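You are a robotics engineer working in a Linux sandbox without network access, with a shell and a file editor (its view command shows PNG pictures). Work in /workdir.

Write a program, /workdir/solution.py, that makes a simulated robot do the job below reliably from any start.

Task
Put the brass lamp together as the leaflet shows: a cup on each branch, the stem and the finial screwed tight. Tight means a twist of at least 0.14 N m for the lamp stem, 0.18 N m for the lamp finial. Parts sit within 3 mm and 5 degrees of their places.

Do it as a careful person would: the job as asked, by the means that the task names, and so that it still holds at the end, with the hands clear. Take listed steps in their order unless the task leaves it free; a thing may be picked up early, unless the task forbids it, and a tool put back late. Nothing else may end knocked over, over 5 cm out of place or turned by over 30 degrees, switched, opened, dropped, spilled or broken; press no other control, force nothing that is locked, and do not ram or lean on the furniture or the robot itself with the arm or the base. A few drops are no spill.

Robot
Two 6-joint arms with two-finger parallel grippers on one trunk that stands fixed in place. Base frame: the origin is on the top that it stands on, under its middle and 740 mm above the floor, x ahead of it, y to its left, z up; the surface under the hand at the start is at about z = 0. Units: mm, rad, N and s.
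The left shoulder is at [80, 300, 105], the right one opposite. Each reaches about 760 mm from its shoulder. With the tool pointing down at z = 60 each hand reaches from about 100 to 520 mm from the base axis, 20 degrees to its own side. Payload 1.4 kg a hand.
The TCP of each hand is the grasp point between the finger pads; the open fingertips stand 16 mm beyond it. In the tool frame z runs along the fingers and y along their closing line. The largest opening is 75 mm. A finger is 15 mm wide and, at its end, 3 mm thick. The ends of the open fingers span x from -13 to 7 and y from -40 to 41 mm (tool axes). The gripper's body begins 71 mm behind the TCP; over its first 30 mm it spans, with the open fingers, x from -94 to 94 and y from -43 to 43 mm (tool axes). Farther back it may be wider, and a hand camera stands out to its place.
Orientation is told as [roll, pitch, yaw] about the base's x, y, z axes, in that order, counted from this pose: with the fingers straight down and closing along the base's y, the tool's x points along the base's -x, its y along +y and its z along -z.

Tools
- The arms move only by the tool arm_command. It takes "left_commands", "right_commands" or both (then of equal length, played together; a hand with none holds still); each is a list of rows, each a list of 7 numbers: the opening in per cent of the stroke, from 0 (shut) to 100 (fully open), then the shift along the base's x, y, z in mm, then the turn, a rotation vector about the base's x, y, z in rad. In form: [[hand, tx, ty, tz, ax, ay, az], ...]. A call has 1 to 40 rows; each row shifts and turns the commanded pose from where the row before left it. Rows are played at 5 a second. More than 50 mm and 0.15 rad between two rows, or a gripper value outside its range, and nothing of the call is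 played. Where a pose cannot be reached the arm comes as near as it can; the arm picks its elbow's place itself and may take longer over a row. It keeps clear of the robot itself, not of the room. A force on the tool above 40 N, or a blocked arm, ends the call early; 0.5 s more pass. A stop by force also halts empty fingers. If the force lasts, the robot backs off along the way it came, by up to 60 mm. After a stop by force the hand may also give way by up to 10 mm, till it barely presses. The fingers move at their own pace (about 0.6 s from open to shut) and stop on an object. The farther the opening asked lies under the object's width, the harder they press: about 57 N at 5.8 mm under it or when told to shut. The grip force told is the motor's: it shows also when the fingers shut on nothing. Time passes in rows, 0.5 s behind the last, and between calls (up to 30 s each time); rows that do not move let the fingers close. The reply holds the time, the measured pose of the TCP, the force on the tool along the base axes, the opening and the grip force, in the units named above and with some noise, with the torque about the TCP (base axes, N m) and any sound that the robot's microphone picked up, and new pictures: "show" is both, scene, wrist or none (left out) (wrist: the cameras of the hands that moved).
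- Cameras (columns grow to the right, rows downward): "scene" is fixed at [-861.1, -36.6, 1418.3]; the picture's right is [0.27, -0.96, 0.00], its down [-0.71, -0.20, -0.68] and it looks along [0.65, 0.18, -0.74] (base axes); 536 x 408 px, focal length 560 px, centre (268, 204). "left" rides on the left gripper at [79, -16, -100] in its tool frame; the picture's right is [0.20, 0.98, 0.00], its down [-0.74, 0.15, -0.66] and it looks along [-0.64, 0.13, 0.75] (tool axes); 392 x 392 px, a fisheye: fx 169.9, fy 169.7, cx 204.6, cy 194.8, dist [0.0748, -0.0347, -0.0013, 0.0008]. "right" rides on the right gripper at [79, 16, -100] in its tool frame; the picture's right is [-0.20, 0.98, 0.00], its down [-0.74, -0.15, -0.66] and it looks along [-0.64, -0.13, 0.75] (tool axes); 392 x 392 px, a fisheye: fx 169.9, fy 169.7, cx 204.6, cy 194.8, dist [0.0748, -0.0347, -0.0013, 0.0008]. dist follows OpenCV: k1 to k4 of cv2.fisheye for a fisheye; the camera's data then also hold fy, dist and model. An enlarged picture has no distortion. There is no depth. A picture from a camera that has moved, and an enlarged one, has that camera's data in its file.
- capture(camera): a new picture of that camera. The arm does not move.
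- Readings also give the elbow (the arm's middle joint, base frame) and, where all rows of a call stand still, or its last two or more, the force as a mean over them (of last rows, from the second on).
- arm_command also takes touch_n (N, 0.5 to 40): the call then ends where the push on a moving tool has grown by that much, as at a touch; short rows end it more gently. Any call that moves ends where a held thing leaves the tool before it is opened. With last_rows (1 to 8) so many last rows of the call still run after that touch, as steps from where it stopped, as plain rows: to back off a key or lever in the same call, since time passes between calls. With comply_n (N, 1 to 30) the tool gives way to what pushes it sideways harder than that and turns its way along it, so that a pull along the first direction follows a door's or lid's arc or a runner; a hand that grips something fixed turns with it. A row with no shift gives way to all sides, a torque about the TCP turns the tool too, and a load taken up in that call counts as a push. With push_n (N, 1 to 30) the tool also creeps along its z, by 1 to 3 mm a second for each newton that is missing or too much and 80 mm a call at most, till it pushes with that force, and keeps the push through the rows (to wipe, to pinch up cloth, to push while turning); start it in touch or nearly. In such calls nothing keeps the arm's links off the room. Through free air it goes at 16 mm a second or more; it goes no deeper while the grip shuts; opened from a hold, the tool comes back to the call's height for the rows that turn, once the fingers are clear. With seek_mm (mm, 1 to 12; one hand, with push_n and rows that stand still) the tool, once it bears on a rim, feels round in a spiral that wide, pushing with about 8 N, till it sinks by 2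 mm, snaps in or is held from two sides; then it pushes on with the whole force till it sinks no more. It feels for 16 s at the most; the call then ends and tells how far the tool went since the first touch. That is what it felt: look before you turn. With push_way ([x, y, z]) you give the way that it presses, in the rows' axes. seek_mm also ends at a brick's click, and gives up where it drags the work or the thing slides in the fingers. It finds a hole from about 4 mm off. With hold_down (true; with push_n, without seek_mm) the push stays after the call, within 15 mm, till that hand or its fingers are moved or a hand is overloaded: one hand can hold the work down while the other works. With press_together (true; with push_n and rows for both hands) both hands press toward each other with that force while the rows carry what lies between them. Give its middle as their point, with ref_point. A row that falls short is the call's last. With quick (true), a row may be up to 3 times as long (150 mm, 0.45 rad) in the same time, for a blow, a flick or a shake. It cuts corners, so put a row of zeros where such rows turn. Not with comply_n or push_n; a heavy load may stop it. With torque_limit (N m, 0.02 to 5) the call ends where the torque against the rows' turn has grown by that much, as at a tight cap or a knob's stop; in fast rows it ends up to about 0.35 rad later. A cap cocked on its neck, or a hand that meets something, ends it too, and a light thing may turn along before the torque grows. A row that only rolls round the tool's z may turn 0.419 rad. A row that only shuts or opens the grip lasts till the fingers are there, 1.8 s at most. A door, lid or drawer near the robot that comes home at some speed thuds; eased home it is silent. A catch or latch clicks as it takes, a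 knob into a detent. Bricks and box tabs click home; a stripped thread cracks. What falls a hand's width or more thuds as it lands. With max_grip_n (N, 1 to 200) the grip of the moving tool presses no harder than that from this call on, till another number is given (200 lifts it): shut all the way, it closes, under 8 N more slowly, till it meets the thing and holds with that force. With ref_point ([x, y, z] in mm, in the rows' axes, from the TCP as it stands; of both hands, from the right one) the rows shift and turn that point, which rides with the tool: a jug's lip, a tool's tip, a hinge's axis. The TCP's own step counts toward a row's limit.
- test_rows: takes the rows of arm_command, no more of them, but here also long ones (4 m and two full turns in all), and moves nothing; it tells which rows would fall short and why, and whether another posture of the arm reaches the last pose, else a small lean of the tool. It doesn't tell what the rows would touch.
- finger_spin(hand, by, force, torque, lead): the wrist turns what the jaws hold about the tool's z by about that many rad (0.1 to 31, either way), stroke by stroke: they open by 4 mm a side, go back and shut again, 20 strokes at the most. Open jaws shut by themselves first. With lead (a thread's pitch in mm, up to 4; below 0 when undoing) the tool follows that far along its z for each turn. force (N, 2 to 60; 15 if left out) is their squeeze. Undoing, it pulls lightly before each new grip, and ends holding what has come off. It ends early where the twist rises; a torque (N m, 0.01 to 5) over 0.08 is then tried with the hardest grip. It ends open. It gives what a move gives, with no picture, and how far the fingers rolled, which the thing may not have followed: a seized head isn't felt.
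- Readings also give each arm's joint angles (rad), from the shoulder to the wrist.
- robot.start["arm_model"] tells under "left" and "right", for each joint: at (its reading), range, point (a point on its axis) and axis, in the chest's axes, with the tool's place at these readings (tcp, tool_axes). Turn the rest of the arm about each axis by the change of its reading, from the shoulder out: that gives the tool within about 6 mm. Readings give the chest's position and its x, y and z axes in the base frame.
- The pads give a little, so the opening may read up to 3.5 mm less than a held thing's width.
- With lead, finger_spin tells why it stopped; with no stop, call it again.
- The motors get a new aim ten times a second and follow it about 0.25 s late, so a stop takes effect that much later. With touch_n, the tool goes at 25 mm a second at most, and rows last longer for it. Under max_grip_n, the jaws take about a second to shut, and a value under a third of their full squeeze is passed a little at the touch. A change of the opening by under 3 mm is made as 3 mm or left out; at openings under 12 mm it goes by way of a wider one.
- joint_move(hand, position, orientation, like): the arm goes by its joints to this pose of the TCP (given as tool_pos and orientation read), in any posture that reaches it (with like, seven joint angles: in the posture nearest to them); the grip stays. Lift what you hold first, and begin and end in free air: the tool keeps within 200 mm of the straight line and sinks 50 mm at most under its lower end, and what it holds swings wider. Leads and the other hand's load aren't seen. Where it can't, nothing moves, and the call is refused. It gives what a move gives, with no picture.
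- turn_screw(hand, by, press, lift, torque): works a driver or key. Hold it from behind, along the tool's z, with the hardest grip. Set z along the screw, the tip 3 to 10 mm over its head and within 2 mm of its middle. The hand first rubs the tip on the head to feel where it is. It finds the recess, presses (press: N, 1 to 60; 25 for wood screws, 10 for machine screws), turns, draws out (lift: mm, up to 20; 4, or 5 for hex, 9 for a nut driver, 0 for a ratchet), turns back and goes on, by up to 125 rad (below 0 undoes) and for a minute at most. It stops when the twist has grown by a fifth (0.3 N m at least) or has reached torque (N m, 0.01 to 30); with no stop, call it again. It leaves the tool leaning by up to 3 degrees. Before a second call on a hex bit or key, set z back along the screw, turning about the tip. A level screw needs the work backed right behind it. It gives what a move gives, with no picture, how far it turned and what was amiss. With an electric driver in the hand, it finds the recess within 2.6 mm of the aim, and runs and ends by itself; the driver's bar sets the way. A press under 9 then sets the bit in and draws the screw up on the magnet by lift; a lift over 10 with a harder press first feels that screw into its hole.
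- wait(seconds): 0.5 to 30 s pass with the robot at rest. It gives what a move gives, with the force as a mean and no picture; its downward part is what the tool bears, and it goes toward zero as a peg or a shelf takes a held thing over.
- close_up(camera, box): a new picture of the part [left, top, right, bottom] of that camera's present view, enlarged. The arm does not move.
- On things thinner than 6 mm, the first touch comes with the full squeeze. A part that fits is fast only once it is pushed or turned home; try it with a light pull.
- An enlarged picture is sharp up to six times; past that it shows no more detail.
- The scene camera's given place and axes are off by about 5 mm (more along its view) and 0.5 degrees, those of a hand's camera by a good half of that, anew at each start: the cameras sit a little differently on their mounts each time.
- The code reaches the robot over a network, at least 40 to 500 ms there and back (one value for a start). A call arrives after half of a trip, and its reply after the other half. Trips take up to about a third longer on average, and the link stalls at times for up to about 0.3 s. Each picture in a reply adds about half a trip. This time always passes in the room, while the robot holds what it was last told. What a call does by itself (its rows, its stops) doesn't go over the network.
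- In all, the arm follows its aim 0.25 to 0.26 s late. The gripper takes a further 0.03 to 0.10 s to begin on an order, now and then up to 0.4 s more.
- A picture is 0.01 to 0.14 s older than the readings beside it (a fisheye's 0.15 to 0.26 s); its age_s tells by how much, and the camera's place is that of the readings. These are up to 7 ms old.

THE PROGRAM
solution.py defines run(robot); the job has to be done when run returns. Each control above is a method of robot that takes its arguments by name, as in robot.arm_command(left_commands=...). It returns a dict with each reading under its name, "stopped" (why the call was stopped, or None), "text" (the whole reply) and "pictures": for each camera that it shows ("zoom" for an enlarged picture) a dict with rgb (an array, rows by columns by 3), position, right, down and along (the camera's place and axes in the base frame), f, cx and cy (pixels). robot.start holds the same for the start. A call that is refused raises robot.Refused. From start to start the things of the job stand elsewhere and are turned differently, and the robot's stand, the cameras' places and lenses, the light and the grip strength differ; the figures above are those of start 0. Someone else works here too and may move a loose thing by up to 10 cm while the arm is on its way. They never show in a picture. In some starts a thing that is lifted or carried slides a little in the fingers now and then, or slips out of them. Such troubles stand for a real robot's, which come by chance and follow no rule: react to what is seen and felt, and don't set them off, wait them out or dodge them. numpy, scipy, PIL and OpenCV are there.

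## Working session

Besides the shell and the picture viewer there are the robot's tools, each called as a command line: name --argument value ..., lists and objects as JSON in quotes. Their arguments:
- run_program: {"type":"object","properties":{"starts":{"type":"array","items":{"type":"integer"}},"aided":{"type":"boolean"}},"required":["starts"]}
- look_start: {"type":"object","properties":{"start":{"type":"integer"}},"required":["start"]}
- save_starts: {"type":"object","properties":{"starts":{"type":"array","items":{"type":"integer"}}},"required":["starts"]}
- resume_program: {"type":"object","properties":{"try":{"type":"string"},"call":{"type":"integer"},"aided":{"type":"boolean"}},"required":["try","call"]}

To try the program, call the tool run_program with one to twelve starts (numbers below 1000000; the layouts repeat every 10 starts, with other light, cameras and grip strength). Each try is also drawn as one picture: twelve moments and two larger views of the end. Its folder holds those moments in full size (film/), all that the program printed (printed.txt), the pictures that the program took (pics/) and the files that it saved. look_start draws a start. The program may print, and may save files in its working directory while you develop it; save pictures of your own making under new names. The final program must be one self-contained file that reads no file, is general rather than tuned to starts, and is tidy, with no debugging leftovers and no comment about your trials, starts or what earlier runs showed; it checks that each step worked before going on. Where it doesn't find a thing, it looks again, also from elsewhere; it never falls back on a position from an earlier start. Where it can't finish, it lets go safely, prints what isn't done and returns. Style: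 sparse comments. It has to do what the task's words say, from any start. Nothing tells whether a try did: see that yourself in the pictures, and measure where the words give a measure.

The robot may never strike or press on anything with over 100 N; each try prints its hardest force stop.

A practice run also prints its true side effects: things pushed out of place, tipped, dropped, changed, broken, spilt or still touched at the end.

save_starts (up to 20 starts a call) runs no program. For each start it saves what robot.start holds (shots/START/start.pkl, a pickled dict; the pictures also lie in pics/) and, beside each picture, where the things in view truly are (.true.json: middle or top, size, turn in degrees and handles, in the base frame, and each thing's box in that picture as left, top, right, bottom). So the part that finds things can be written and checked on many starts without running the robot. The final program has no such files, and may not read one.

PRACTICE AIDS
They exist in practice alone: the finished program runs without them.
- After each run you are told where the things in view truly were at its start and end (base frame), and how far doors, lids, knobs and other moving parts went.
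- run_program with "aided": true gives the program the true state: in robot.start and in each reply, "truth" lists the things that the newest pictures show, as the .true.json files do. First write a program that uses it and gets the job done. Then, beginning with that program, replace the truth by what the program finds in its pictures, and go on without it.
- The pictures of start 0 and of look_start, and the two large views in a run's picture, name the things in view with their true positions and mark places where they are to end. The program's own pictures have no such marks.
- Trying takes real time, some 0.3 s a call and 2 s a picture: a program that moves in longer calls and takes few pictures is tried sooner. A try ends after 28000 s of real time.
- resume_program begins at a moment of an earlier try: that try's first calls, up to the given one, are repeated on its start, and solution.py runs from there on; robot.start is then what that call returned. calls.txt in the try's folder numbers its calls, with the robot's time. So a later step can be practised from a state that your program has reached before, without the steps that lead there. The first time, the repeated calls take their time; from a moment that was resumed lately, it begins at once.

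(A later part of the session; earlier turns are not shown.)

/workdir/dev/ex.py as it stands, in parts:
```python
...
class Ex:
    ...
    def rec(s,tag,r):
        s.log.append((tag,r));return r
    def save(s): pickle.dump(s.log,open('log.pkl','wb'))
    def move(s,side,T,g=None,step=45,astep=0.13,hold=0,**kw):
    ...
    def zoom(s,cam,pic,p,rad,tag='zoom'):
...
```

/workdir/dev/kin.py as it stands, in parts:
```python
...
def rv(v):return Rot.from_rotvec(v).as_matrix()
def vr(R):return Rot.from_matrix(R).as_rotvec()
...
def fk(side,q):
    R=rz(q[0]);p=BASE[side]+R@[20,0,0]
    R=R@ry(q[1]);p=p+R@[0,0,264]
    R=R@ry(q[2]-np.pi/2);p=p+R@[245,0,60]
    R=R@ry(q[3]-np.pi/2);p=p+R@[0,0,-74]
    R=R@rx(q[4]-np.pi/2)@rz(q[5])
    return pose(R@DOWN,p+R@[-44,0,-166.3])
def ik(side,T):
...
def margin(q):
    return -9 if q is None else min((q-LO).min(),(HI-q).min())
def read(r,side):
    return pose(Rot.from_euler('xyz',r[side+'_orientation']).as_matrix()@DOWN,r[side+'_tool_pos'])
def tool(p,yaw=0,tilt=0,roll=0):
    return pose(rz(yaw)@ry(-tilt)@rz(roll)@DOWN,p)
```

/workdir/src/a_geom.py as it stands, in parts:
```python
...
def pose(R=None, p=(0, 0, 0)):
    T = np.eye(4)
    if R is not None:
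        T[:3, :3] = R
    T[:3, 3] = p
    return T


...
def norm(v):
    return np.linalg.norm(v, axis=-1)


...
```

```bash
cd /workdir; cat src/c_vision.py; cat dev/kin.py dev/ex.py dev/lib.py
```

```text
# ---------------------------------------------------------------- pictures

class View:
    """A picture with its camera; T is the camera's pose as told."""

    def __init__(self, picture):
        self.rgb = np.ascontiguousarray(picture['rgb'])
        self.h, self.w = self.rgb.shape[:2]
        self.f, self.centre = picture['f'], np.array([picture['cx'], picture['cy']])
        self.dist = picture.get('dist') if picture.get('model') == 'fisheye' else None
        u, _, v = np.linalg.svd(np.array([picture[k] for k in ('right', 'down', 'along')]).T)
        self.T = pose(u @ v, picture['position'])
        self._tensor, self._maps = None, {}

    def bend(self, t):
        return t * np.polyval([*self.dist[::-1], 1], t * t)

    def project(self, P):
        """Pixel indices of points given in the camera's frame."""
        if self.dist is None:
            xy = P[..., :2] / np.maximum(P[..., 2:], 1.)
        else:
            xy = unit(P[..., :2]) * self.bend(np.arctan2(norm(P[..., :2]), P[..., 2]))[..., None]
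        return self.f * xy + self.centre - .5

    def rays(self, pixels):
        xy = (np.asarray(pixels, float) + .5 - self.centre) / self.f
        if self.dist is None:
            return unit(np.concatenate([xy, np.ones_like(xy[..., :1])], -1))
        grid = np.linspace(0, 1.4, 141)
        t = np.interp(norm(xy), self.bend(grid), grid)[..., None]
        return np.concatenate([unit(xy) * np.sin(t), np.cos(t)], -1)

    def inside(self, u, border=3):
        return (u > border).all(-1) & (u < [self.w - 1 - border, self.h - 1 - border]).all(-1)

    def tensor(self):
        """Colour gradient tensor, relative to the local brightness."""
        if self._tensor is None:
            image = cv2.GaussianBlur(self.rgb.astype(np.float32), (0, 0), .8)
            level = cv2.GaussianBlur(image.mean(2), (0, 0), 8) + 40
            gx, gy = (cv2.Scharr(image, -1, *d) / (32 * level[..., None]) for d in ((1, 0), (0, 1)))
            self._tensor = np.dstack([(gx * gx).sum(2), (gx * gy).sum(2), (gy * gy).sum(2)])
        return self._tensor

    def edge_maps(self, scale):
        """Edge strength in eight directions, on a grid coarser by scale."""
        if scale not in self._maps:
            xx, xy, yy = self.tensor().transpose(2, 0, 1)
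            size = np.sqrt(xx + yy)
            sharp = np.maximum(size - .7 * cv2.GaussianBlur(size, (0, 0), 2.5) - .01, 0)
            strength, direction = sharp / (sharp + .03), np.arctan2(2 * xy, xx - yy)
            maps = []
            for k in range(8):
                m = strength * np.maximum(np.cos(direction - k * np.pi / 4), 0) ** 2
                m = cv2.dilate(m.astype(np.float32), np.ones((scale | 1, scale | 1), np.uint8))
                m = cv2.GaussianBlur(m, (0, 0), .6 * scale)[::scale, ::scale]
                maps.append(m - .5 * cv2.blur(m, (9, 9)))
            self._maps[scale] = np.array(maps)
        return self._maps[scale]

    def peaks(self, u, n, reach):
        """Offsets and strengths of the edges met along the normals n from the pixels u."""
        steps = np.arange(-reach - 1, reach + 2, dtype=np.float32)
        t = n[:, ::-1] * [-1, 1]
        tensor = 0
        for side in (-1.5, 0, 1.5):
            at = ((u + side * t)[:, None] + steps[:, None] * n[:, None]).astype(np.float32)
            tensor = tensor + cv2.remap(self.tensor(), at, None, cv2.INTER_LINEAR) / 3
        c2, s2 = (n[:, :1] ** 2 - n[:, 1:] ** 2), 2 * n[:, :1] * n[:, 1:]
        g = np.sqrt(np.maximum((tensor[..., 0] - tensor[..., 2]) * c2 + 2 * tensor[..., 1] * s2, 0))
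        a, b, c = g[:, :-2], g[:, 1:-1], g[:, 2:]
        curve = np.maximum(2 * b - a - c, 1e-9)
        offsets = steps[1:-1] + np.clip((c - a) / (2 * curve), -.5, .5)
        size = np.maximum(np.minimum(b, 5 * curve) - .015, 0)
        strength = np.where((b >= a) & (b > c), size / (size + .05), 0)
        best = np.argsort(-strength, 1)[:, :5]
        return np.take_along_axis(offsets, best, 1), np.take_along_axis(strength, best, 1)


def visible_edges(view, shape, T, others=()):
    """The edges of a shape at pose T (camera frame) that neither it nor the others hide."""
    eye = inv(T)[:3, 3]
    p, m, out, use, contour = shape.candidates(eye)
    P = apply(T, p)
    index = np.flatnonzero(use & (P[:, 2] > 15) & view.inside(view.project(P)))
    probe = p[index] + .25 * out[index] + .4 * unit(eye - p[index])
    seen = ~shape.hides(eye, probe)
    for other, S in others:
        back = inv(S)
        seen[seen] = ~other.hides(back[:3, 3], apply(back @ T, probe[seen]))
    index = index[seen]
    return p[index], m[index], contour[index], index


def linearise(view, T, p, m):
    """Pixels, image normals and the pixel shift along them for a twist of the shape."""
    P, M = apply(T, p), m @ T[:3, :3].T
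    gain = view.f / (P[:, 2] * norm(M[:, :2]))
    return view.project(P), unit(M[:, :2]), np.c_[m, np.cross(p, m)] * gain[:, None]


def slide(view, u, n, reach, scale):
    """Edge score for each shift of the pixels u within reach, and the grid's half width."""
    maps = view.edge_maps(scale)
    r = int(np.ceil(reach / scale))
    padded = np.pad(maps, ((0, 0), (r, r + 1), (r, r + 1)))
    channel = np.round(np.arctan2(n[:, 1], n[:, 0]) / (np.pi / 8)).astype(int) % 8
    score = np.zeros((2 * r + 1, 2 * r + 1), np.float32)
    for k, (x, y) in zip(channel, np.round(u / scale).astype(int)):
        score += padded[k, y:y + 2 * r + 1, x:x + 2 * r + 1]
    return score / max(len(u), 1), r


class Fit:
    """A shape's pose in the camera's frame, the information on its twist, and the share of edges found."""

    def __init__(self, T, info=np.zeros((6, 6)), quality=0., count=0):
        self.T, self.info, self.quality, self.count = T, info, quality, count


def refine(view, shape, T, prior, cov, others=(), widths=(3., 2., 1.3, .9, .7)):
    stiffness = np.linalg.inv(cov)
    for width in widths:
        p, m, contour, _ = visible_edges(view, shape, T, others)
        if len(p) < 12:
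            return Fit(T)
        u, n, J = linearise(view, T, p, m)
        offsets, strength = view.peaks(u, n, int(3 * width + 2))
        share = np.where(contour, 1., .6)
        away, d = untwist(inv(prior) @ T), np.zeros(6)
        for _ in range(6):
            w = strength * np.exp(-.5 * ((offsets - (J @ d)[:, None]) / width) ** 2)
            total = w.sum(1)
            weight = share * total / (total + .25) / (3 * width ** 2)
            info = J.T @ (J * weight[:, None])
            pull = J.T @ (weight * (w * offsets).sum(1) / (total + 1e-9))
            d = np.linalg.solve(info + stiffness, pull - stiffness @ away)
        T = T @ twist(d)
    found = w.max(1) / (w.max(1) + .15)
    return Fit(T, info, (share * found).sum() / share.sum(), len(p))


def fit(view, shape, prior, cov, others=(), tries=3):
    """Fits a shape near its prior pose (camera frame): a search over shifts, then all six freedoms."""
    p, m, _, _ = visible_edges(view, shape, prior, others)
    if len(p) < 12:
        return Fit(prior)
    u, n, J = linearise(view, prior, p, m)
    centre = p.mean(0)
    P = apply(prior, centre)
    lever = prior[:3, :3] @ np.c_[np.eye(3), -skew(centre)]
    G = view.f / P[2] * np.c_[np.eye(2), -P[:2] / P[2]] @ lever
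    S = G @ cov @ G.T
    gain = cov @ G.T @ np.linalg.inv(S)
    rest = cov - gain @ G @ cov
    blur = np.sqrt(((J @ rest) * J).sum(1).mean())
    reach = min(3 * np.sqrt(np.linalg.eigvalsh(S).max()), 150) + 2
    scale = int(np.clip(max(blur, reach / 30), 1, 4))
    pick = slice(None, None, 1 + len(u) // 500)
    score, r = slide(view, u[pick], n[pick], reach, scale)
    grid = np.dstack(np.meshgrid(*[np.arange(-r, r + 1) * scale] * 2))
    score = score * np.exp(-.02 * ((grid @ np.linalg.inv(S + 4 * np.eye(2))) * grid).sum(2))
    tops = (score >= cv2.dilate(score, np.ones((5, 5), np.uint8))) & (score >= .7 * score.max())
    starts = grid[tops][np.argsort(-score[tops])[:tries]]
    first = float(np.clip(blur, 1.5, 6))
    widths = [w for w in (6., 4., 2.8, 2.) if w < first * 1.3] + [1.4, 1., .7]
    fits = [refine(view, shape, prior @ twist(gain @ s), prior, cov, others, widths) for s in starts]
    return max(fits, key=lambda f: f.quality, default=Fit(prior))
import numpy as np
from scipy.spatial.transform import Rotation as Rot
np.set_printoptions(precision=2,suppress=True,linewidth=200)
DOWN=np.diag([-1.,1.,-1.])
BASE={'left':np.array([60.,300.,105.]),'right':np.array([60.,-300.,105.])}
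SIGN={'left':-1.,'right':1.}
LO=np.array([-2.583,-1.536,0.26,-1.536,0.035,-2.059]);HI=np.array([2.583,2.059,3.054,1.536,3.107,2.059])
def rx(a):c,s=np.cos(a),np.sin(a);return np.array([[1,0,0],[0,c,-s],[0,s,c]])
def ry(a):c,s=np.cos(a),np.sin(a);return np.array([[c,0,s],[0,1,0],[-s,0,c]])
def rz(a):c,s=np.cos(a),np.sin(a);return np.array([[c,-s,0],[s,c,0],[0,0,1]])
def rv(v):return Rot.from_rotvec(v).as_matrix()
def vr(R):return Rot.from_matrix(R).as_rotvec()
def pose(R,p):
    T=np.eye(4);T[:3,:3]=R;T[:3,3]=p;return T
def joints(r,side):
    q=np.array(r[side+'_joint angles'])[[0,1,3,4,5,6]];s=SIGN[side]
    return np.array([s*q[0],q[1],q[2],q[3],np.pi/2-s*(q[4]-np.pi/2),-s*q[5]])
def fk(side,q):
    R=rz(q[0]);p=BASE[side]+R@[20,0,0]
    R=R@ry(q[1]);p=p+R@[0,0,264]
    R=R@ry(q[2]-np.pi/2);p=p+R@[245,0,60]
    R=R@ry(q[3]-np.pi/2);p=p+R@[0,0,-74]
    R=R@rx(q[4]-np.pi/2)@rz(q[5])
    return pose(R@DOWN,p+R@[-44,0,-166.3])
def ik(side,T):
    R=T[:3,:3]@DOWN;w=T[:3,3]-R@[-44,0,-166.3]-BASE[side]
    a=np.arctan2(w[1],w[0]);M=rz(-a)@R
    b=np.arcsin(np.clip(-M[1,2],-1,1));pitch=np.arctan2(M[0,2],M[2,2]);c=np.arctan2(M[1,0],M[1,1])
    u=np.hypot(w[0],w[1])-20+74*np.sin(pitch);v=w[2]+74*np.cos(pitch)
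    L=np.hypot(245,60);k=(u*u+v*v-264**2-L*L)/(2*264*L)
    if abs(k)>1:return None
    e=np.arccos(k);q1=np.arctan2(u,v)-np.arctan2(L*np.sin(e),264+L*k);q2=e+np.arctan2(60,245)
    return np.array([a,q1,q2,pitch+np.pi-q1-q2,b+np.pi/2,c])
def margin(q):
    return -9 if q is None else min((q-LO).min(),(HI-q).min())
def read(r,side):
    return pose(Rot.from_euler('xyz',r[side+'_orientation']).as_matrix()@DOWN,r[side+'_tool_pos'])
def tool(p,yaw=0,tilt=0,roll=0):
    return pose(rz(yaw)@ry(-tilt)@rz(roll)@DOWN,p)
import sys,pickle,time
from kin import *
class Ex:
    def __init__(s,robot):
        s.r=robot;s.last=robot.start;s.cmd={k:read(robot.start,k) for k in BASE};s.g={'left':100,'right':100};s.log=[]
    def rec(s,tag,r):
        s.log.append((tag,r));return r
    def save(s): pickle.dump(s.log,open('log.pkl','wb'))
    def move(s,side,T,g=None,step=45,astep=0.13,hold=0,**kw):
        if g is not None:s.g[side]=g
        C=s.cmd[side];d=T[:3,3]-C[:3,3];w=vr(T[:3,:3]@C[:3,:3].T)
        n=int(max(1,np.ceil(np.linalg.norm(d)/step),np.ceil(np.linalg.norm(w)/astep)))
        rows=[[s.g[side],*map(float,d/n),*map(float,w/n)]]*n+[[s.g[side],0,0,0,0,0,0]]*hold
        t=time.time()
        r=s.r.arm_command(**{side+'_commands':rows},**kw)
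        s.cmd[side]=T.copy();s.last=r
        M=read(r,side)
        print(side,'goal',T[:3,3],'err',M[:3,3]-T[:3,3],np.degrees(vr(M[:3,:3]@T[:3,:3].T)),'F',r[side+'_contact_force'],r['stopped'],'m %.2f'%margin(ik(side,T)),'t',r['time'],'%.2f'%(time.time()-t))
        return s.rec('move',r)
    def zoom(s,cam,pic,p,rad,tag='zoom'):
        u=project(pic,np.array([p],float))[0]
        d=np.linalg.norm(np.array(p)-pic['position']);h=rad/d*pic['f']
        H,W=pic['rgb'].shape[:2]
        box=[float(np.clip(u[0]-h*W/H,0,W-2)),float(np.clip(u[1]-h,0,H-2)),float(np.clip(u[0]+h*W/H,2,W)),float(np.clip(u[1]+h,2,H))]
        t=time.time()
        try:r=s.r.close_up(camera=cam,box=box)
        except s.r.Refused as e: print('refused',tag,e);return
        z=r['pictures']['zoom'];print(tag,box,z['rgb'].shape,z['f'],z['cx'],z['cy'],z['along'],'%.2f'%(time.time()-t))
        r['reading']={k:v for k,v in s.last.items() if k not in('pictures','truth')}
        return s.rec(tag,r)
def project(pic,P):
    d=P-pic['position'];x,y,z=d@pic['right'],d@pic['down'],d@pic['along']
    if pic.get('model')=='fisheye':
        r=np.hypot(x,y);t=np.arctan2(r,z);k=pic['dist']
        k=t*(1+k[0]*t**2+k[1]*t**4+k[2]*t**6+k[3]*t**8)/np.maximum(r,1e-9)
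        return np.c_[pic['f']*k*x+pic['cx'],pic['fy']*k*y+pic['cy']]
    return np.c_[pic['f']*x/z+pic['cx'],pic['f']*y/z+pic['cy']]
import glob as _g
for _f in sorted(_g.glob('/workdir/src/[a-z]_*.py')):
    exec(compile(open(_f).read(),_f,'exec'))
np.set_printoptions(precision=2,suppress=True,linewidth=200)
def draw(view,items,s=2,others=(),crop=False):
    im=cv2.resize(view.rgb,None,fx=s,fy=s,interpolation=cv2.INTER_CUBIC);U=[]
    for shape,T,*col in items:
        p,m,c,_=visible_edges(view,shape,T,others)
        if not len(p):continue
        u=(view.project(apply(T,p))+.5)*s-.5;U.append(u)
        for (x,y),k in zip(u,c): cv2.circle(im,(int(x*16),int(y*16)),14,col[0] if col else (0,255,255) if k else (0,90,255),-1,cv2.LINE_AA,4)
    if crop and U:
        U=np.vstack(U);a=np.maximum(U.min(0).astype(int)-15,0);b=U.max(0).astype(int)+15;im=im[a[1]:b[1],a[0]:b[0]].copy()
    return im
NAMES={'foot':'lamp foot','branch':'lamp branch','cup':'oil cup','dish':'drip dish','spacer':'ball spacer','bowl':'oil bowl','stem':'lamp stem','finial':'lamp finial'}
def true_poses(n,t):
    y=t['yaw']*DEG;tl=t['tilt']*DEG;c=np.array(t['centre']);sh=SHAPES[n]
    if n in('stem','finial'): Rs=[rz(y+k*np.pi/2)@ry(tl) for k in range(4)]
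    elif n=='branch' and t['tilt']>60: Rs=[rz(y+a)@rx(s*np.pi/2) for s in(1,-1) for a in (0,np.pi)]
    elif n=='branch': Rs=[rz(y)@ry(tl)]
    elif n=='foot': Rs=[rz(y+k*12*DEG) for k in range(6)]
    else: Rs=[rz(y)]
    return [pose(R,c-R@sh.middle) for R in Rs]
```

View /workdir/start0/pics/000_scene.png

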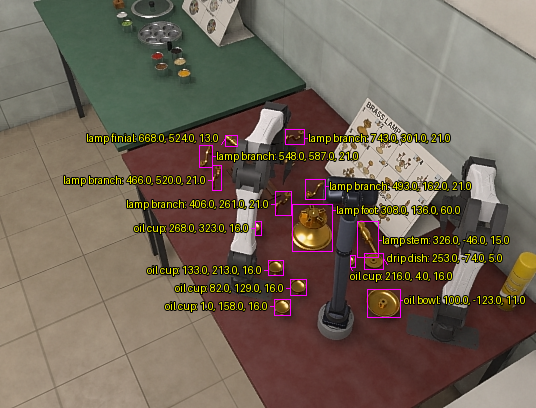

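```bash
cd /workdir; cat dev/cal2.py dev/cal0.py dev/show.py dev/plot.py dev/data.py; cat solution.py; ls view | head -50; python -c "
import json;d=json.load(open('shots/0/pics/'+sorted(__import__('os').listdir('shots/0/pics'))[0]));print(d)"; ls shots/0/pics
```

```text
from lib import *
import kin,pickle
from scipy.optimize import least_squares
res=pickle.load(open('cal0.pkl','rb'))
def chain(q,E=None):
    T=pose(rz(q[0]),kin.BASE['left']);Fs=[T]
    for k,(p,R) in enumerate([((20,0,0),ry(q[1])),((0,0,264),ry(q[2]-np.pi/2)),((245,0,60),ry(q[3]-np.pi/2)),((0,0,-74),rx(q[4]-np.pi/2)),((0,0,0),rz(q[5]))]):
        T=T@shift(*p)
        if E is not None:T=T@twist(E[k])
        T=T@pose(R);Fs.append(T)
    return T@pose(kin.DOWN,(-44,0,-166.3)),Fs
def torque(q):
    T,Fs=chain(q);ms=[(1,(0,0,130),1.4),(2,(130,0,50),1.0),(3,(20,0,-50),.45),(4,(0,0,-10),.35),(5,(0,0,-75),.6)]
    ax=[EZ,EY,EY,EY,EX,EZ];t=np.zeros(6)
    for k,p,m in ms:
        P=apply(Fs[k],p)
        for j in range(k+1):t[j]+=np.cross(P-Fs[j][:3,3],[0,0,-9.81*m])@(Fs[j][:3,:3]@ax[j])/1000
    return t
for st,(rows,M) in res.items():
    u,_,v=np.linalg.svd(M[:3,:3]);M[:3,:3]=u@v
    A=[r for r in rows[:30] if r['quality']>.6]
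    for p,r in zip(rows,rows[1:]):r['dir']=np.sign(r['qc']-p['qc'])
    rows[0]['dir']=np.zeros(6)
    for r in A:r['qr']=kin.ik('left',r['cam']@inv(M));r['tq']=torque(r['qr'])
    for name,use in [('off+cam+base',()),('+grav',('g',)),('+dir',('d',)),('+grav+dir',('g','d')),('+links',('l',)),('+scale',('s',)),('+grav+dir+links',('g','d','l')),('all',('g','d','l','s'))]:
        def pred(x,r):
            q=r['qr']+x[:6]
            if 'g' in use:q=q+x[18:24]*r['tq']
            if 'd' in use:q=q+x[24:30]*r['dir']
            if 's' in use:q=q+x[60:66]*(r['qr']-[0,0,1.5,1.3,1.57,0])
            T=chain(q,x[30:60].reshape(5,6) if 'l' in use else None)[0]
            B=shift(*kin.BASE['left'])
            return B@twist(x[6:12])@inv(B)@T@M@twist(x[12:18])
        def err(x,r):
            W=r['true']@inv(M);E=pred(x,r)@inv(M);return np.r_[W[:3,3]-E[:3,3],rotvec(W[:3,:3]@E[:3,:3].T)/DEG]
        sg=np.r_[[.05]*6,[5]*3,[.02]*3,[4]*3,[.02]*3,[.02]*6,[.01]*6,np.tile([2,2,2,.02,.02,.02],5),[.02]*6]
        s=least_squares(lambda y:np.r_[np.concatenate([err(y*sg,r)*[1,1,1,5,5,5] for r in A]),y*.7],np.zeros(66),max_nfev=8);x=s.x*sg
        e=np.array([err(x,r) for r in A]);print(st,name,len(A),'rms',np.sqrt((e**2).mean(0)))
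        if name in('+grav+dir','all'):print('   off',x[:6]/DEG,'base',x[6:9],x[9:12]/DEG,'cam',x[12:15],x[15:18]/DEG,'\n   g',x[18:24]/DEG,'d',x[24:30]/DEG,'s',x[60:66]/DEG)
        if name=='all':print(x[30:60].reshape(5,6)/[1,1,1,DEG,DEG,DEG])
from lib import *
import kin,pickle,sys
from geo1 import hand_cov
res={}
for st in ('8','21','36'):
    L=pickle.load(open(f'/workdir/runs/006_start{st}/log.pkl','rb'))
    s=L[0][1];t=[t for t in s['truth'] if t['name']=='lamp foot'][0]
    F=pose(rz(t['yaw']*DEG),np.array(t['centre'])*[1,1,0])
    rows=[];Ms=[]
    for tag,r in L:
        if tag=='jmove':
            last=r;rows.append(dict(qc=r['qcmd'],q=kin.joints(r,'left'),T=kin.read(r,'left'),j=r.get('j'),F=r['left_contact_force'],M=r['left_wrist_torque']))
        if tag=='hfoot':
            v=View(r['pictures']['zoom']);T=inv(v.T)@F
            Ms.append(inv(kin.read(last,'left'))@v.T)
            f=fit(v,SHAPES['foot'],T,hand_cov(T,8,3.5),tries=4)
            f=refine(v,SHAPES['foot'],f.T,f.T,hand_cov(T,8,3.5))
            rows[-1].update(cam=v.T,true=F@inv(f.T),quality=f.quality,info=f.info,CF=f.T)
    M=np.median(Ms,0);print(st,M[:3],np.array([r['quality'] for r in rows if 'cam' in r]))
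    res[st]=rows,M
pickle.dump(res,open('cal0.pkl','wb'))
import sys,pickle,cv2,numpy as np
def mont(ims,cols,out,scale=1):
    h=max(i.shape[0] for i in ims);w=max(i.shape[1] for i in ims)
    rows=(len(ims)+cols-1)//cols
    M=np.zeros((rows*h,cols*w,3),np.uint8)
    for k,i in enumerate(ims): M[k//cols*h:k//cols*h+i.shape[0],k%cols*w:k%cols*w+i.shape[1]]=i
    if scale!=1:M=cv2.resize(M,None,fx=scale,fy=scale,interpolation=cv2.INTER_AREA if scale<1 else cv2.INTER_CUBIC)
    cv2.imwrite(out,M[:,:,::-1])
if __name__=='__main__':
    L=pickle.load(open(sys.argv[1]+'/log.pkl','rb'))
    tags=sys.argv[2].split(',')
    ims=[]
    for i,(t,r) in enumerate(L):
        for c,p in r.get('pictures',{}).items():
            if t in tags or c in tags:
                im=p['rgb'].copy();cv2.putText(im,str(i),(3,14),0,.5,(0,255,255),1);ims.append(im)
    mont(ims,int(sys.argv[3]),'/workdir/view/'+(sys.argv[4] if len(sys.argv)>4 else 'a')+'.png',float(sys.argv[5]) if len(sys.argv)>5 else 1)
import cv2,numpy as np
from show import mont
COL=[(220,30,30),(20,140,20),(30,60,230),(200,130,0),(160,0,160),(0,150,150)]
class Ax:
    def __init__(s):s.d=[];s.t=''
    def plot(s,x,y=None,f='.-'):
        if y is None or isinstance(y,str):f=y or f;y=x;x=np.arange(len(y))
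        s.d.append((np.array(x,float),np.array(y,float),f))
    def set_title(s,t):s.t=t
    def im(s,w,h):
        im=np.full((h,w,3),255,np.uint8);d=[e for e in s.d if len(e[0])]
        if not d:return im
        X=np.concatenate([e[0] for e in d]);Y=np.concatenate([e[1] for e in d])
        x0,x1,y0,y1=np.nanmin(X),np.nanmax(X)+1e-9,np.nanmin(Y),np.nanmax(Y)+1e-9
        f=lambda x,y:(int(40+(x-x0)/(x1-x0)*(w-50)),int(h-20-(y-y0)/(y1-y0)*(h-42)))
        def ticks(a,b):
            st=10**np.floor(np.log10((b-a)/2));st*=1 if (b-a)/st<6 else 2 if (b-a)/st<12 else 5
            return np.arange(np.ceil(a/st),b/st+1e-9)*st
        for x in ticks(x0,x1):cv2.line(im,f(x,y0),f(x,y1),(220,)*3);cv2.putText(im,'%g'%x,(f(x,y0)[0]-10,h-5),0,.35,(0,0,0))
        for y in ticks(y0,y1):cv2.line(im,f(x0,y),f(x1,y),(220,)*3);cv2.putText(im,'%g'%y,(2,f(x0,y)[1]+4),0,.35,(0,0,0))
        for k,(x,y,m) in enumerate(d):
            P=[f(a,b) for a,b in zip(x,y) if np.isfinite(a+b)]
            for p in P:cv2.circle(im,p,2,COL[k%6],-1)
            if '-' in m:cv2.polylines(im,[np.array(P)],False,COL[k%6],1,cv2.LINE_AA)
        cv2.putText(im,s.t,(40,13),0,.42,(0,0,0));return im
def grid(r,c):return np.array([[Ax() for _ in range(c)] for _ in range(r)])
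def save(ax,w=270,h=210,out='/workdir/view/p.png'):mont([a.im(w,h) for a in ax.ravel()],ax.shape[1],out)
import pickle,glob,numpy as np
from kin import *
def zooms(name,runs=None):
    out=[]
    for d in runs or ['/workdir/runs/004_start8']+sorted(glob.glob('/workdir/runs/005_*')):
        L=pickle.load(open(d+'/log.pkl','rb'))
        sc=[r for t,r in L if t=='move' and 'scene' in r.get('pictures',{})][0]
        tr=[t for t in sc['truth'] if t['name']==name]
        zs=[r['pictures']['zoom'] for t,r in L if t==name]
        for z in zs:
            def off(t):
                d=np.array(t['centre'])-z['position'];return np.hypot(z['f']*(d@z['right'])/(d@z['along'])+z['cx']-268,z['f']*(d@z['down'])/(d@z['along'])+z['cy']-204)
            out.append((d.split('start')[-1],z,min(tr,key=off)))
    return out
import sys
sys.path.insert(0,'/workdir/dev')
from ex import *
import ex
def run(robot):
    e=Ex(robot);D=np.radians;rng=np.random.default_rng(1)
    e.rec('start',robot.start)
    t=[t for t in robot.start['truth'] if t['name']=='lamp foot'][0];f=np.array(t['centre'])
    def jmove(side,q,hold=2,**kw):
        q0=ik(side,e.cmd[side]);n=int(max(1,np.abs(q-q0).max()/.075));rows=[]
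        while True:
            Ts=[fk(side,q0+(q-q0)*k/n) for k in range(n+1)]
            rows=[[e.g[side],*map(float,b[:3,3]-a[:3,3]),*map(float,vr(b[:3,:3]@a[:3,:3].T))] for a,b in zip(Ts,Ts[1:])]
            if max(np.linalg.norm(r[1:4])/48 for r in rows)<1 and max(np.linalg.norm(r[4:])/.145 for r in rows)<1:break
            n+=1
        rows+=[[e.g[side],0,0,0,0,0,0]]*hold
        r=robot.arm_command(**{side+'_commands':rows},**kw);e.cmd[side]=Ts[-1];e.last=r;r['qcmd']=q.copy();r['side']=side
        if r['stopped']:print(r['stopped'])
        return e.rec('jmove',r)
    ex.print=lambda *a,**k:None
    e.move('right',tool([270,-270,160],D(8),D(0)))
    e.move('left',tool([398,297,155]))
    e.move('left',tool([380,297,260],0,D(35)))
    pts=np.array([[0,0,16],[0,45,16],[0,-45,16],[90,0,-105],[-94,50,-60],[-94,-50,-60],[0,65,-60],[0,-65,-60]])
    def ok(T):
        P=pts@T[:3,:3].T+T[:3,3]
        near=np.hypot(*(P[:,:2]-f[:2]).T)<110
        w=np.array([.707,-.707]) if f[1]>100 else np.array([1,0])
        return (P[:,2]>np.where(near,150,100)).all() and ((P[:,:2]-f[:2])@w).max()<110+.3*P[:,2].min() and np.hypot(*(P[:,:2]-[60,300]).T).min()>170
    n=0
    while n<30:
        q0=ik('left',e.cmd['left'])
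        q=np.clip(q0+rng.normal(size=6)*[.35,.5,.5,.5,.5,.9],LO+.1,HI-.1);T=fk('left',q)
        c=T[:3,:3]@[79,-16,-100]+T[:3,3];d=T[:3,:3].T@(f+[0,0,20]-c);L=np.linalg.norm(d)
        if not 130<L<300 or d@[-.45,.1,.89]/L<.87 or d[0]/L>-.05 and False or d@[-.82,0,.57]/L>.95:continue
        if not all(ok(fk('left',q0+(q-q0)*k)) for k in np.linspace(.1,1,10)):continue
        n+=1
        r=jmove('left',q,show='wrist')
        e.zoom('left',r['pictures']['left'],f+[0,0,15],85,'hfoot')
    q=ik('left',tool([f[0],f[1],170],np.arctan2(f[1]-300,f[0]-60),D(25)))
    jmove('left',ik('left',tool([f[0],f[1],230],np.arctan2(f[1]-300,f[0]-60),D(35))))
    r=jmove('left',q,show='wrist');lp=r['pictures']['left']
    for j in range(6):
        for s in [1,2,3,4,6,4,3,2,1,0,-1,-2,-4,-6,-3,0]:
            q1=q.copy();q1[j]+=s*(.005 if j<3 else .012)
            r=jmove('left',q1,hold=0);r['j']=j
            if s in(6,-6,0):e.zoom('left',lp,f+[0,0,15],75,'hfoot')
    e.save()
a.png
b.png
c.png
m0.png
m1.png
p.png
{'position': [319.6, 281.5, 231.3], 'right': [-0.2032, 0.9791, -0.0038], 'down': [0.739, 0.1559, 0.6554], 'along': [0.6422, 0.1303, -0.7553], 'f': 169.9, 'cx': 204.6, 'cy': 194.8, 'fy': 169.7, 'dist': [0.0748, -0.0347, -0.0013, 0.0008], 'model': 'fisheye', 'age_s': 0.2}
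000_left.json
000_left.png
000_left.true.json
000_right.json
000_right.png
000_right.true.json
000_scene.json
000_scene.png
000_scene.true.json
```

```bash
cd /workdir/dev; python -c "
import pickle
L=pickle.load(open('../runs/004_start8/log.pkl','rb'))
print([(i,t) for i,(t,r) in enumerate(L)])
"; python show.py ../runs/004_start8 grip 3 a
```

```text
[(0, 'move'), (1, 'move'), (2, 'lamp foot'), (3, 'lamp branch'), (4, 'lamp branch'), (5, 'lamp branch'), (6, 'oil cup'), (7, 'drip dish'), (8, 'ball spacer'), (9, 'oil bowl'), (10, 'lamp stem'), (11, 'lamp finial'), (12, 'furniture polish can'), (13, 'lid'), (14, 'lamp foot'), (15, 'grip'), (16, 'move'), (17, 'move'), (18, 'hfoot'), (19, 'grip'), (20, 'move'), (21, 'move'), (22, 'hfoot'), (23, 'grip'), (24, 'move'), (25, 'move'), (26, 'hfoot'), (27, 'grip'), (28, 'move'), (29, 'move'), (30, 'hfoot'), (31, 'grip'), (32, 'move'), (33, 'move'), (34, 'hfoot'), (35, 'grip'), (36, 'move'), (37, 'move'), (38, 'hfoot'), (39, 'grip')]
```

View /workdir/view/a.png

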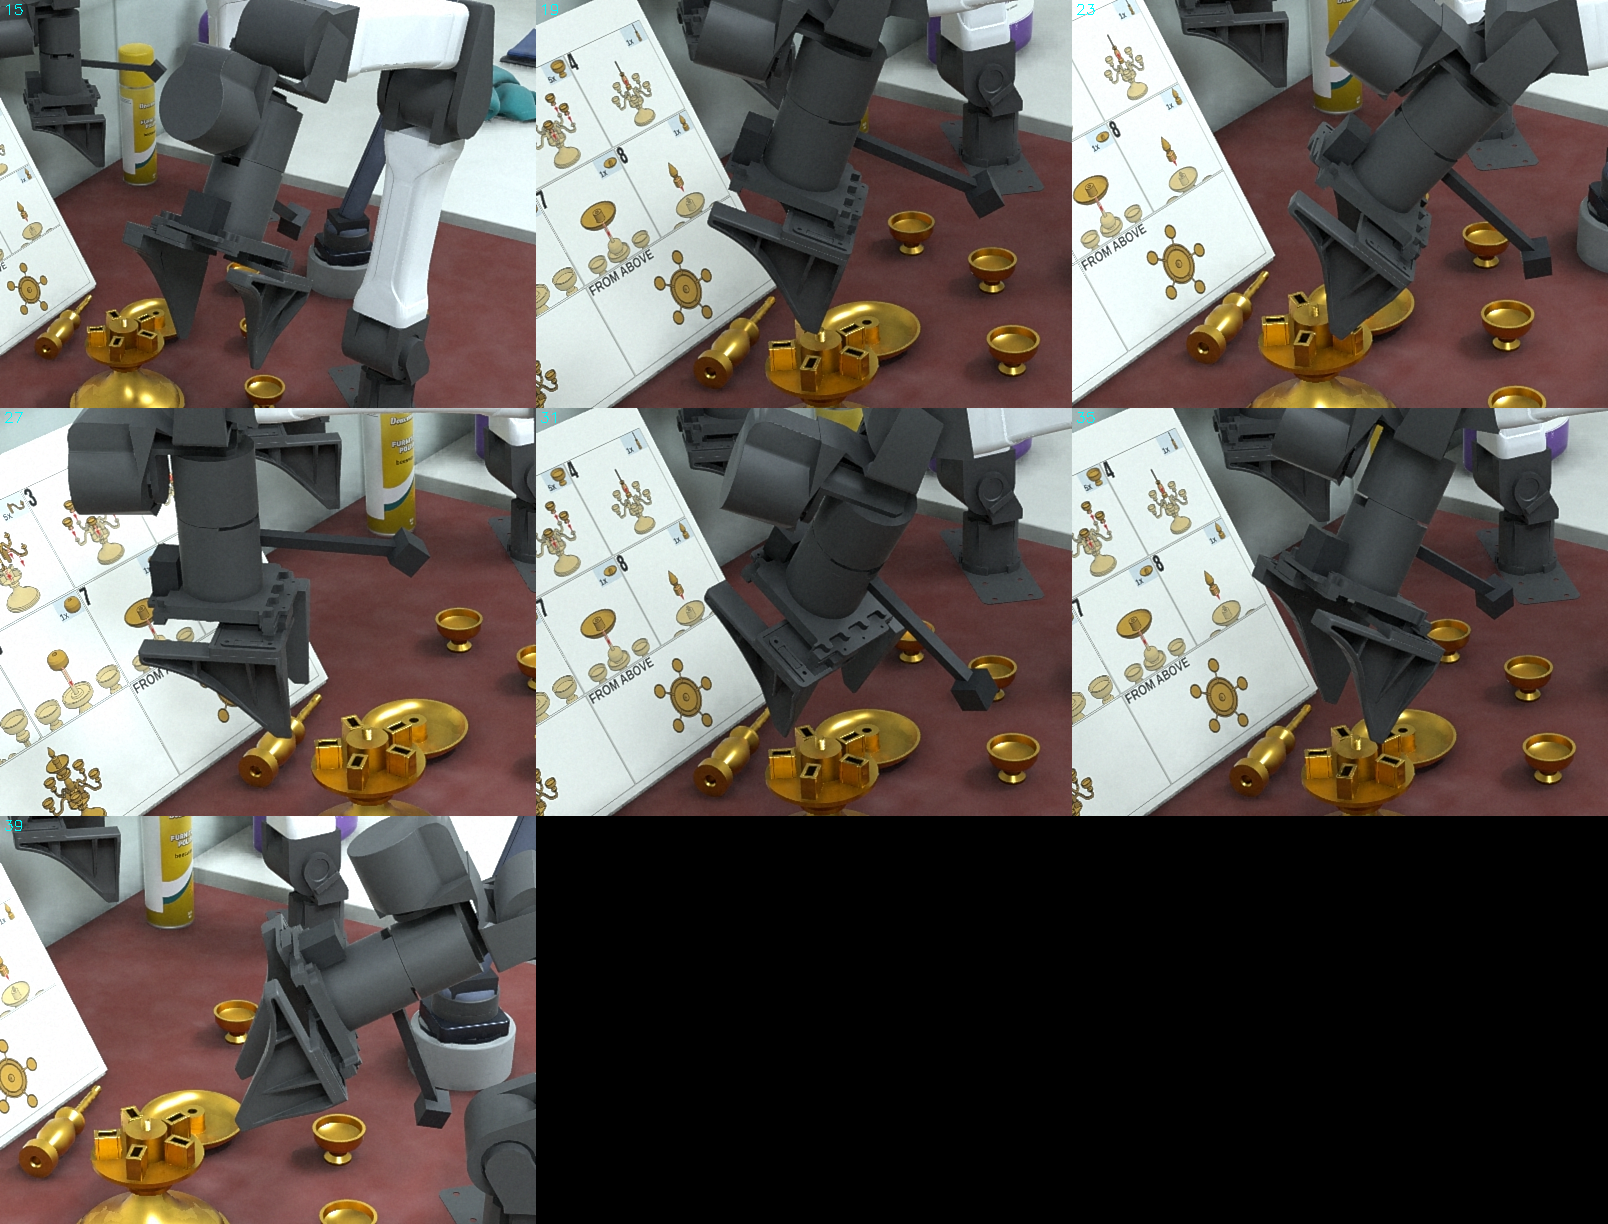

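View /workdir/start0/pics/000_left.png

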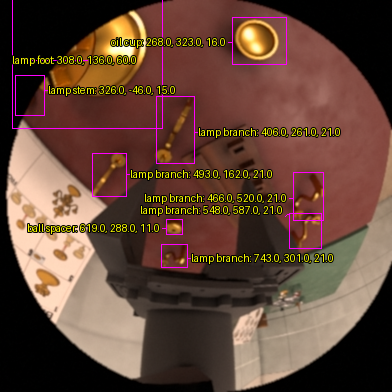

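```bash
cd /workdir/dev; python -c "
import pickle,numpy as np
for s in range(20):
    d=pickle.load(open(f'../shots/{s}/start.pkl','rb'));p=d['pictures']['scene'];print(s,p['position'],p['along'],p['f'])
print(d.keys());print(d['text'][:1500])
"; cat ../runs/006_start8/calls.txt | head -8; cat ../shots/8/pics/000_scene.true.json | head -c 2500
```

```text
0 [-861.1  -36.6 1418.3] [ 0.652   0.1824 -0.736 ] 560.5
1 [ 361.2 1540.1 1341. ] [-0.0162 -0.6834 -0.7299] 560.5
2 [ 727.8 1059.7 1268.1] [-0.2213 -0.5412 -0.8113] 560.5
3 [ 434.7 1239.3 1578.2] [-0.002  -0.5589 -0.8292] 560.5
4 [-361.5 -225.8  761.5] [ 0.6528  0.4047 -0.6404] 489.9
5 [490.5 902.1 858.5] [-0.0809 -0.6295 -0.7728] 514.1
6 [-435.5 -946.6 1416.3] [ 0.4     0.5607 -0.725 ] 560.5
7 [-470.2   56.8  837.5] [ 0.7278  0.1455 -0.6702] 424.0
8 [ 500.1 1193.1  710.1] [-0.2028 -0.7839 -0.5868] 519.1
9 [ 268.1  418.3 1127.8] [ 0.103  -0.1618 -0.9814] 475.7
10 [-431.8  -42.3 1247.8] [ 0.5155  0.2238 -0.8271] 560.5
11 [-504.7   81.6  681.5] [ 0.7854  0.0909 -0.6122] 429.4
12 [ 598.6 1798.7 1075.1] [-0.0791 -0.8486 -0.523 ] 560.5
13 [-823.7  224.1 1448.9] [ 0.6703 -0.047  -0.7406] 560.5
14 [ 459.5 1421.2  974.9] [-0.0512 -0.7935 -0.6065] 560.5
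15 [512.9 929.2 826.2] [-0.106  -0.6589 -0.7448] 521.1
16 [ -80.7 -562.1  865.1] [ 0.4179  0.543  -0.7283] 560.5
17 [-523.8   16.1  753.8] [ 0.7803  0.1787 -0.5993] 421.2
18 [ 372.5 1389.6 1062.4] [-0.0528 -0.7342 -0.6769] 560.5
19 [-663.3   79.3 1579.3] [ 0.5709  0.0582 -0.8189] 560.5
dict_keys(['stopped', 'text', 'time', 'left_tool_pos', 'left_orientation', 'left_contact_force', 'left_wrist_torque', 'left_grip_width', 'left_gripper_force', 'left_joint angles', 'left_elbow', 'right_tool_pos', 'right_orientation', 'right_contact_force', 'right_wrist_torque', 'right_grip_width', 'right_gripper_force', 'right_joint angles', 'right_elbow', 'chest position', 'chest axes', 'pictures', 'arm_model'])
time: 0.0
left_tool_pos: [397.6, 297.6, 131.8]
left_orientation: [-0.004, 0.002, 0.002]
left_contact_force: [0.7, 0.0, -0.7]
left_wrist_torque: [-0.04, 0.01, 0.01]
left_grip_width: 75.0
left_gripper_force: 0.1
left_joint angles: [0.005, 0.436, 0.0, 1.265, 1.443, 1.567, 0.007]
left_elbow: [191.0, 299.1, 344.2]
right_tool_pos: [306.8, -298.0, 130.8]
right_orientation: [0.002, 0.002, -0.002]
right_contact_force: [-0.8, 0.8, -0.4]
right_wrist_torque: [0.05, 0.01, -0.02]
right_grip_width: 75.0
right_gripper_force: 0.1
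right_joint angles: [0.005, 0.072, 0.0, 1.73, 1.342, 1.569, 0.007]
right_elbow: [99.0, -300.0, 367.9]
chest position: [-0.0, -0.1, 105.0]
chest axes: [[1.0, 0.0, 0.0], [0.0, 1.0, 0.0], [0.0, 0.0, 1.0]]
1 1.1 s arm_command
2 2.0 s arm_command
3 3.8 s arm_command
4 8.4 s arm_command
5 8.8 s close_up
6 10.5 s arm_command
7 10.9 s close_up
8 14.2 s arm_command
{"time_s": 0.0, "things": [{"name": "lamp foot", "centre": [344.0, 216.0, 60.0], "size": [132.0, 132.0, 119.0], "yaw": 137.0, "tilt": 0, "foot_top_z": [0.0, 119.0], "box": [203, 156, 259, 221]}, {"name": "lamp branch", "centre": [652.0, 345.0, 21.0], "size": [94.0, 22.0, 52.0], "yaw": 66.0, "tilt": 8, "foot_top_z": [-11.0, 53.0], "box": [78, 230, 105, 271]}, {"name": "oil cup", "centre": [192.0, 261.0, 16.0], "size": [45.0, 45.0, 32.0], "yaw": -113.0, "tilt": 0, "foot_top_z": [0.0, 32.0], "box": [289, 189, 309, 209]}, {"name": "lamp branch", "centre": [373.0, 353.0, 21.0], "size": [94.0, 22.0, 52.0], "yaw": 132.0, "tilt": 8, "foot_top_z": [-11.0, 53.0], "box": [211, 217, 249, 248]}, {"name": "oil cup", "centre": [-34.0, 148.0, 16.0], "size": [45.0, 45.0, 32.0], "yaw": -26.0, "tilt": 0, "foot_top_z": [0.0, 32.0], "box": [362, 153, 380, 170]}, {"name": "lamp branch", "centre": [449.0, 302.0, 21.0], "size": [94.0, 22.0, 52.0], "yaw": 39.0, "tilt": 8, "foot_top_z": [-11.0, 53.0], "box": [173, 206, 207, 240]}, {"name": "oil cup", "centre": [140.0, -12.0, 16.0], "size": [45.0, 45.0, 32.0], "yaw": 55.0, "tilt": 0, "foot_top_z": [0.0, 32.0], "box": [280, 132, 297, 149]}, {"name": "lamp branch", "centre": [615.0, 607.0, 21.0], "size": [94.0, 22.0, 52.0], "yaw": -64.0, "tilt": 8, "foot_top_z": [-11.0, 53.0], "box": [95, 330, 129, 380]}, {"name": "oil cup", "centre": [162.0, 131.0, 16.0], "size": [45.0, 45.0, 32.0], "yaw": 170.0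, "tilt": 0, "foot_top_z": [0.0, 32.0], "box": [286, 159, 305, 177]}, {"name": "lamp branch", "centre": [180.0, 377.0, 21.0], "size": [94.0, 22.0, 52.0], "yaw": 114.0, "tilt": 8, "foot_top_z": [-11.0, 53.0], "box": [303, 208, 337, 242]}, {"name": "oil cup", "centre": [197.0, -104.0, 16.0], "size": [45.0, 45.0, 32.0], "yaw": -78.0, "tilt": 0, "foot_top_z": [0.0, 32.0], "box": [252, 120, 268, 135]}, {"name": "drip dish", "centre": [518.0, 270.0, 5.0], "size": [59.0, 59.0, 10.0], "yaw": 71.0, "tilt": 0, "foot_top_z": [0.0, 10.0], "box": [144, 217, 171, 237]}, {"name": "ball spacer", "centre": [281.0, 307.0, 11.0], "size": [36.0, 34.0, 22.0], "yaw": -102.0, "tilt": 0, "foot_top_z": [0.0, 22.0], "box": [258, 212, 275, 226]}, {"name": "oil bowl", "centre": [276.0, 57.0, 11.0], "size": [96.0, 96.0, 22.0], "yaw": 51.0, "tilt": 0, "foot_top_z": [0.0, 22.0], "box": [227, 151, 263, 171]}, {"name": "lamp stem", "centre": [386.0, 38.0, 14.0], "size": [32.0, 32.0, 139.0], "yaw": -122.0, "tilt": 92, "foot_top_z": [-4.0, 32.0]}, {"name": "lamp finial", "centr
```

```bash
cd /workdir; cat > solution.py <<'EOF'
import sys
sys.path.insert(0,'/workdir/dev')
from ex import *
import ex
def run(robot):
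    e=Ex(robot);D=np.radians;rng=np.random.default_rng(1)
    e.rec('start',robot.start);sp=robot.start['pictures']['scene']
    def play(side,Ts,hold=0,tag='jmove',**kw):
        Ts=[e.cmd[side]]+list(Ts)
        rows=[[e.g[side],*map(float,b[:3,3]-a[:3,3]),*map(float,vr(b[:3,:3]@a[:3,:3].T))] for a,b in zip(Ts,Ts[1:])]
        rows+=[[e.g[side],0,0,0,0,0,0]]*hold
        r=robot.arm_command(**{side+'_commands':rows},**kw);e.cmd[side]=Ts[-1];e.last=r;r['cmd']=Ts[-1]
        if r['stopped']:print(r['stopped'])
        e.rec(tag,r);return read(r,side)[:3,3]-Ts[-1][:3,3]
    def jmove(side,q,hold=2,**kw):
        q0=ik(side,e.cmd[side]);n=int(max(1,np.abs(q-q0).max()/.075))
        while True:
            Ts=[fk(side,q0+(q-q0)*k/n) for k in range(n+1)]
            if all(np.linalg.norm(b[:3,3]-a[:3,3])<48 and np.linalg.norm(vr(b[:3,:3]@a[:3,:3].T))<.145 for a,b in zip(Ts,Ts[1:])):break
            n+=1
        for k in range(1,n+1,36):err=play(side,Ts[k:k+36],hold,**kw)
        return err
    ex.print=lambda *a,**k:None
    e.move('left',tool([398,297,155]))
    e.move('left',tool([380,297,260],0,D(35)))
    if sp['position'][2]<720:
      for name,ax,sg,P in [('side',1,1,(400,420,260)),('front',0,-1,(380,520,300)),('back',0,1,(380,480,250)),('tip',2,-1,(230,700,430))]:
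        P=np.array(P,float);d=P-sp['position'];d/=np.linalg.norm(d);best=None
        for sgn in ((1,-1) if ax==1 else (sg,)):
          for a in np.arange(0,6.28,.1):
            u=np.cross(d,[0,0,1]);u/=np.linalg.norm(u);u=rv(d*a)@u;R=np.zeros((3,3))
            R[:,ax]=sgn*d;R[:,(ax+1)%3]=u;R[:,(ax+2)%3]=np.cross(sgn*d,u)
            q=ik('left',pose(R,P));m=margin(q)
            if best is None or m>best[0]:best=(m,q)
        print(name,best)
        if best[0]<.05:continue
        for g in (100,20):
            e.g['left']=g;print(jmove('left',best[1],hold=4,show='wrist'))
            T=fk('left',best[1]);lp=e.last['pictures']['left']
            e.zoom('scene',sp,P+T[:3,:3]@[-25,0,-35],75,'grip')
            if g==100:e.zoom('scene',sp,P+T[:3,:3]@[-25,0,-125],160,'grip');e.zoom('scene',sp,(P+[60,300,200])/2,330,'grip')
            e.zoom('left',lp,P+T[:3,:3]@[0,0,-15],70,'fing')
    G=tool([380,330,175],D(10),D(25),D(20))
    def at(x=0,y=0,z=0):
        T=G.copy();T[:3,3]+=[x,y,z];return T
    jmove('left',ik('left',at(z=30)))
    for n in (1,5,12):
        for x in (0,0,.7,1.4,2.1):
            play('left',[at(x,x,25)])
            print('descend',n,x,play('left',[at(x,x,25-25*(k+1)/n) for k in range(n)]),e.last['left_contact_force'])
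    for k in range(12):print('step down 1',play('left',[at(2.1,2.1,-k-1)]),e.last['left_contact_force'])
    for k in range(10):print('step x .5',play('left',[at(2.1+.5*(k+1),2.1,-12)]),e.last['left_contact_force'])
    for amp in ((4,3,2,1),(6,5,4,3,2.5,2,1.5,1)):
      for k in range(5):
        play('left',[at(*rng.normal(size=3)*8)]);g=rng.normal(size=3)*2;q=ik('left',at(*g))
        print('dither',amp,play('left',[fk('left',q+(-1)**i*a*np.array([.002,.003,-.003,.003,.003,.003])) for i,a in enumerate(amp)]+[at(*g)]))
    for k in range(4):
        print('arrive',play('left',[at(*rng.normal(size=3)*12)]),end=' ')
        for j in range(3):print(play('left',[e.cmd['left']],2),end=' ')
        print()
    print(e.last['text'])
    e.save()
EOF
```

```text
(no output)
```

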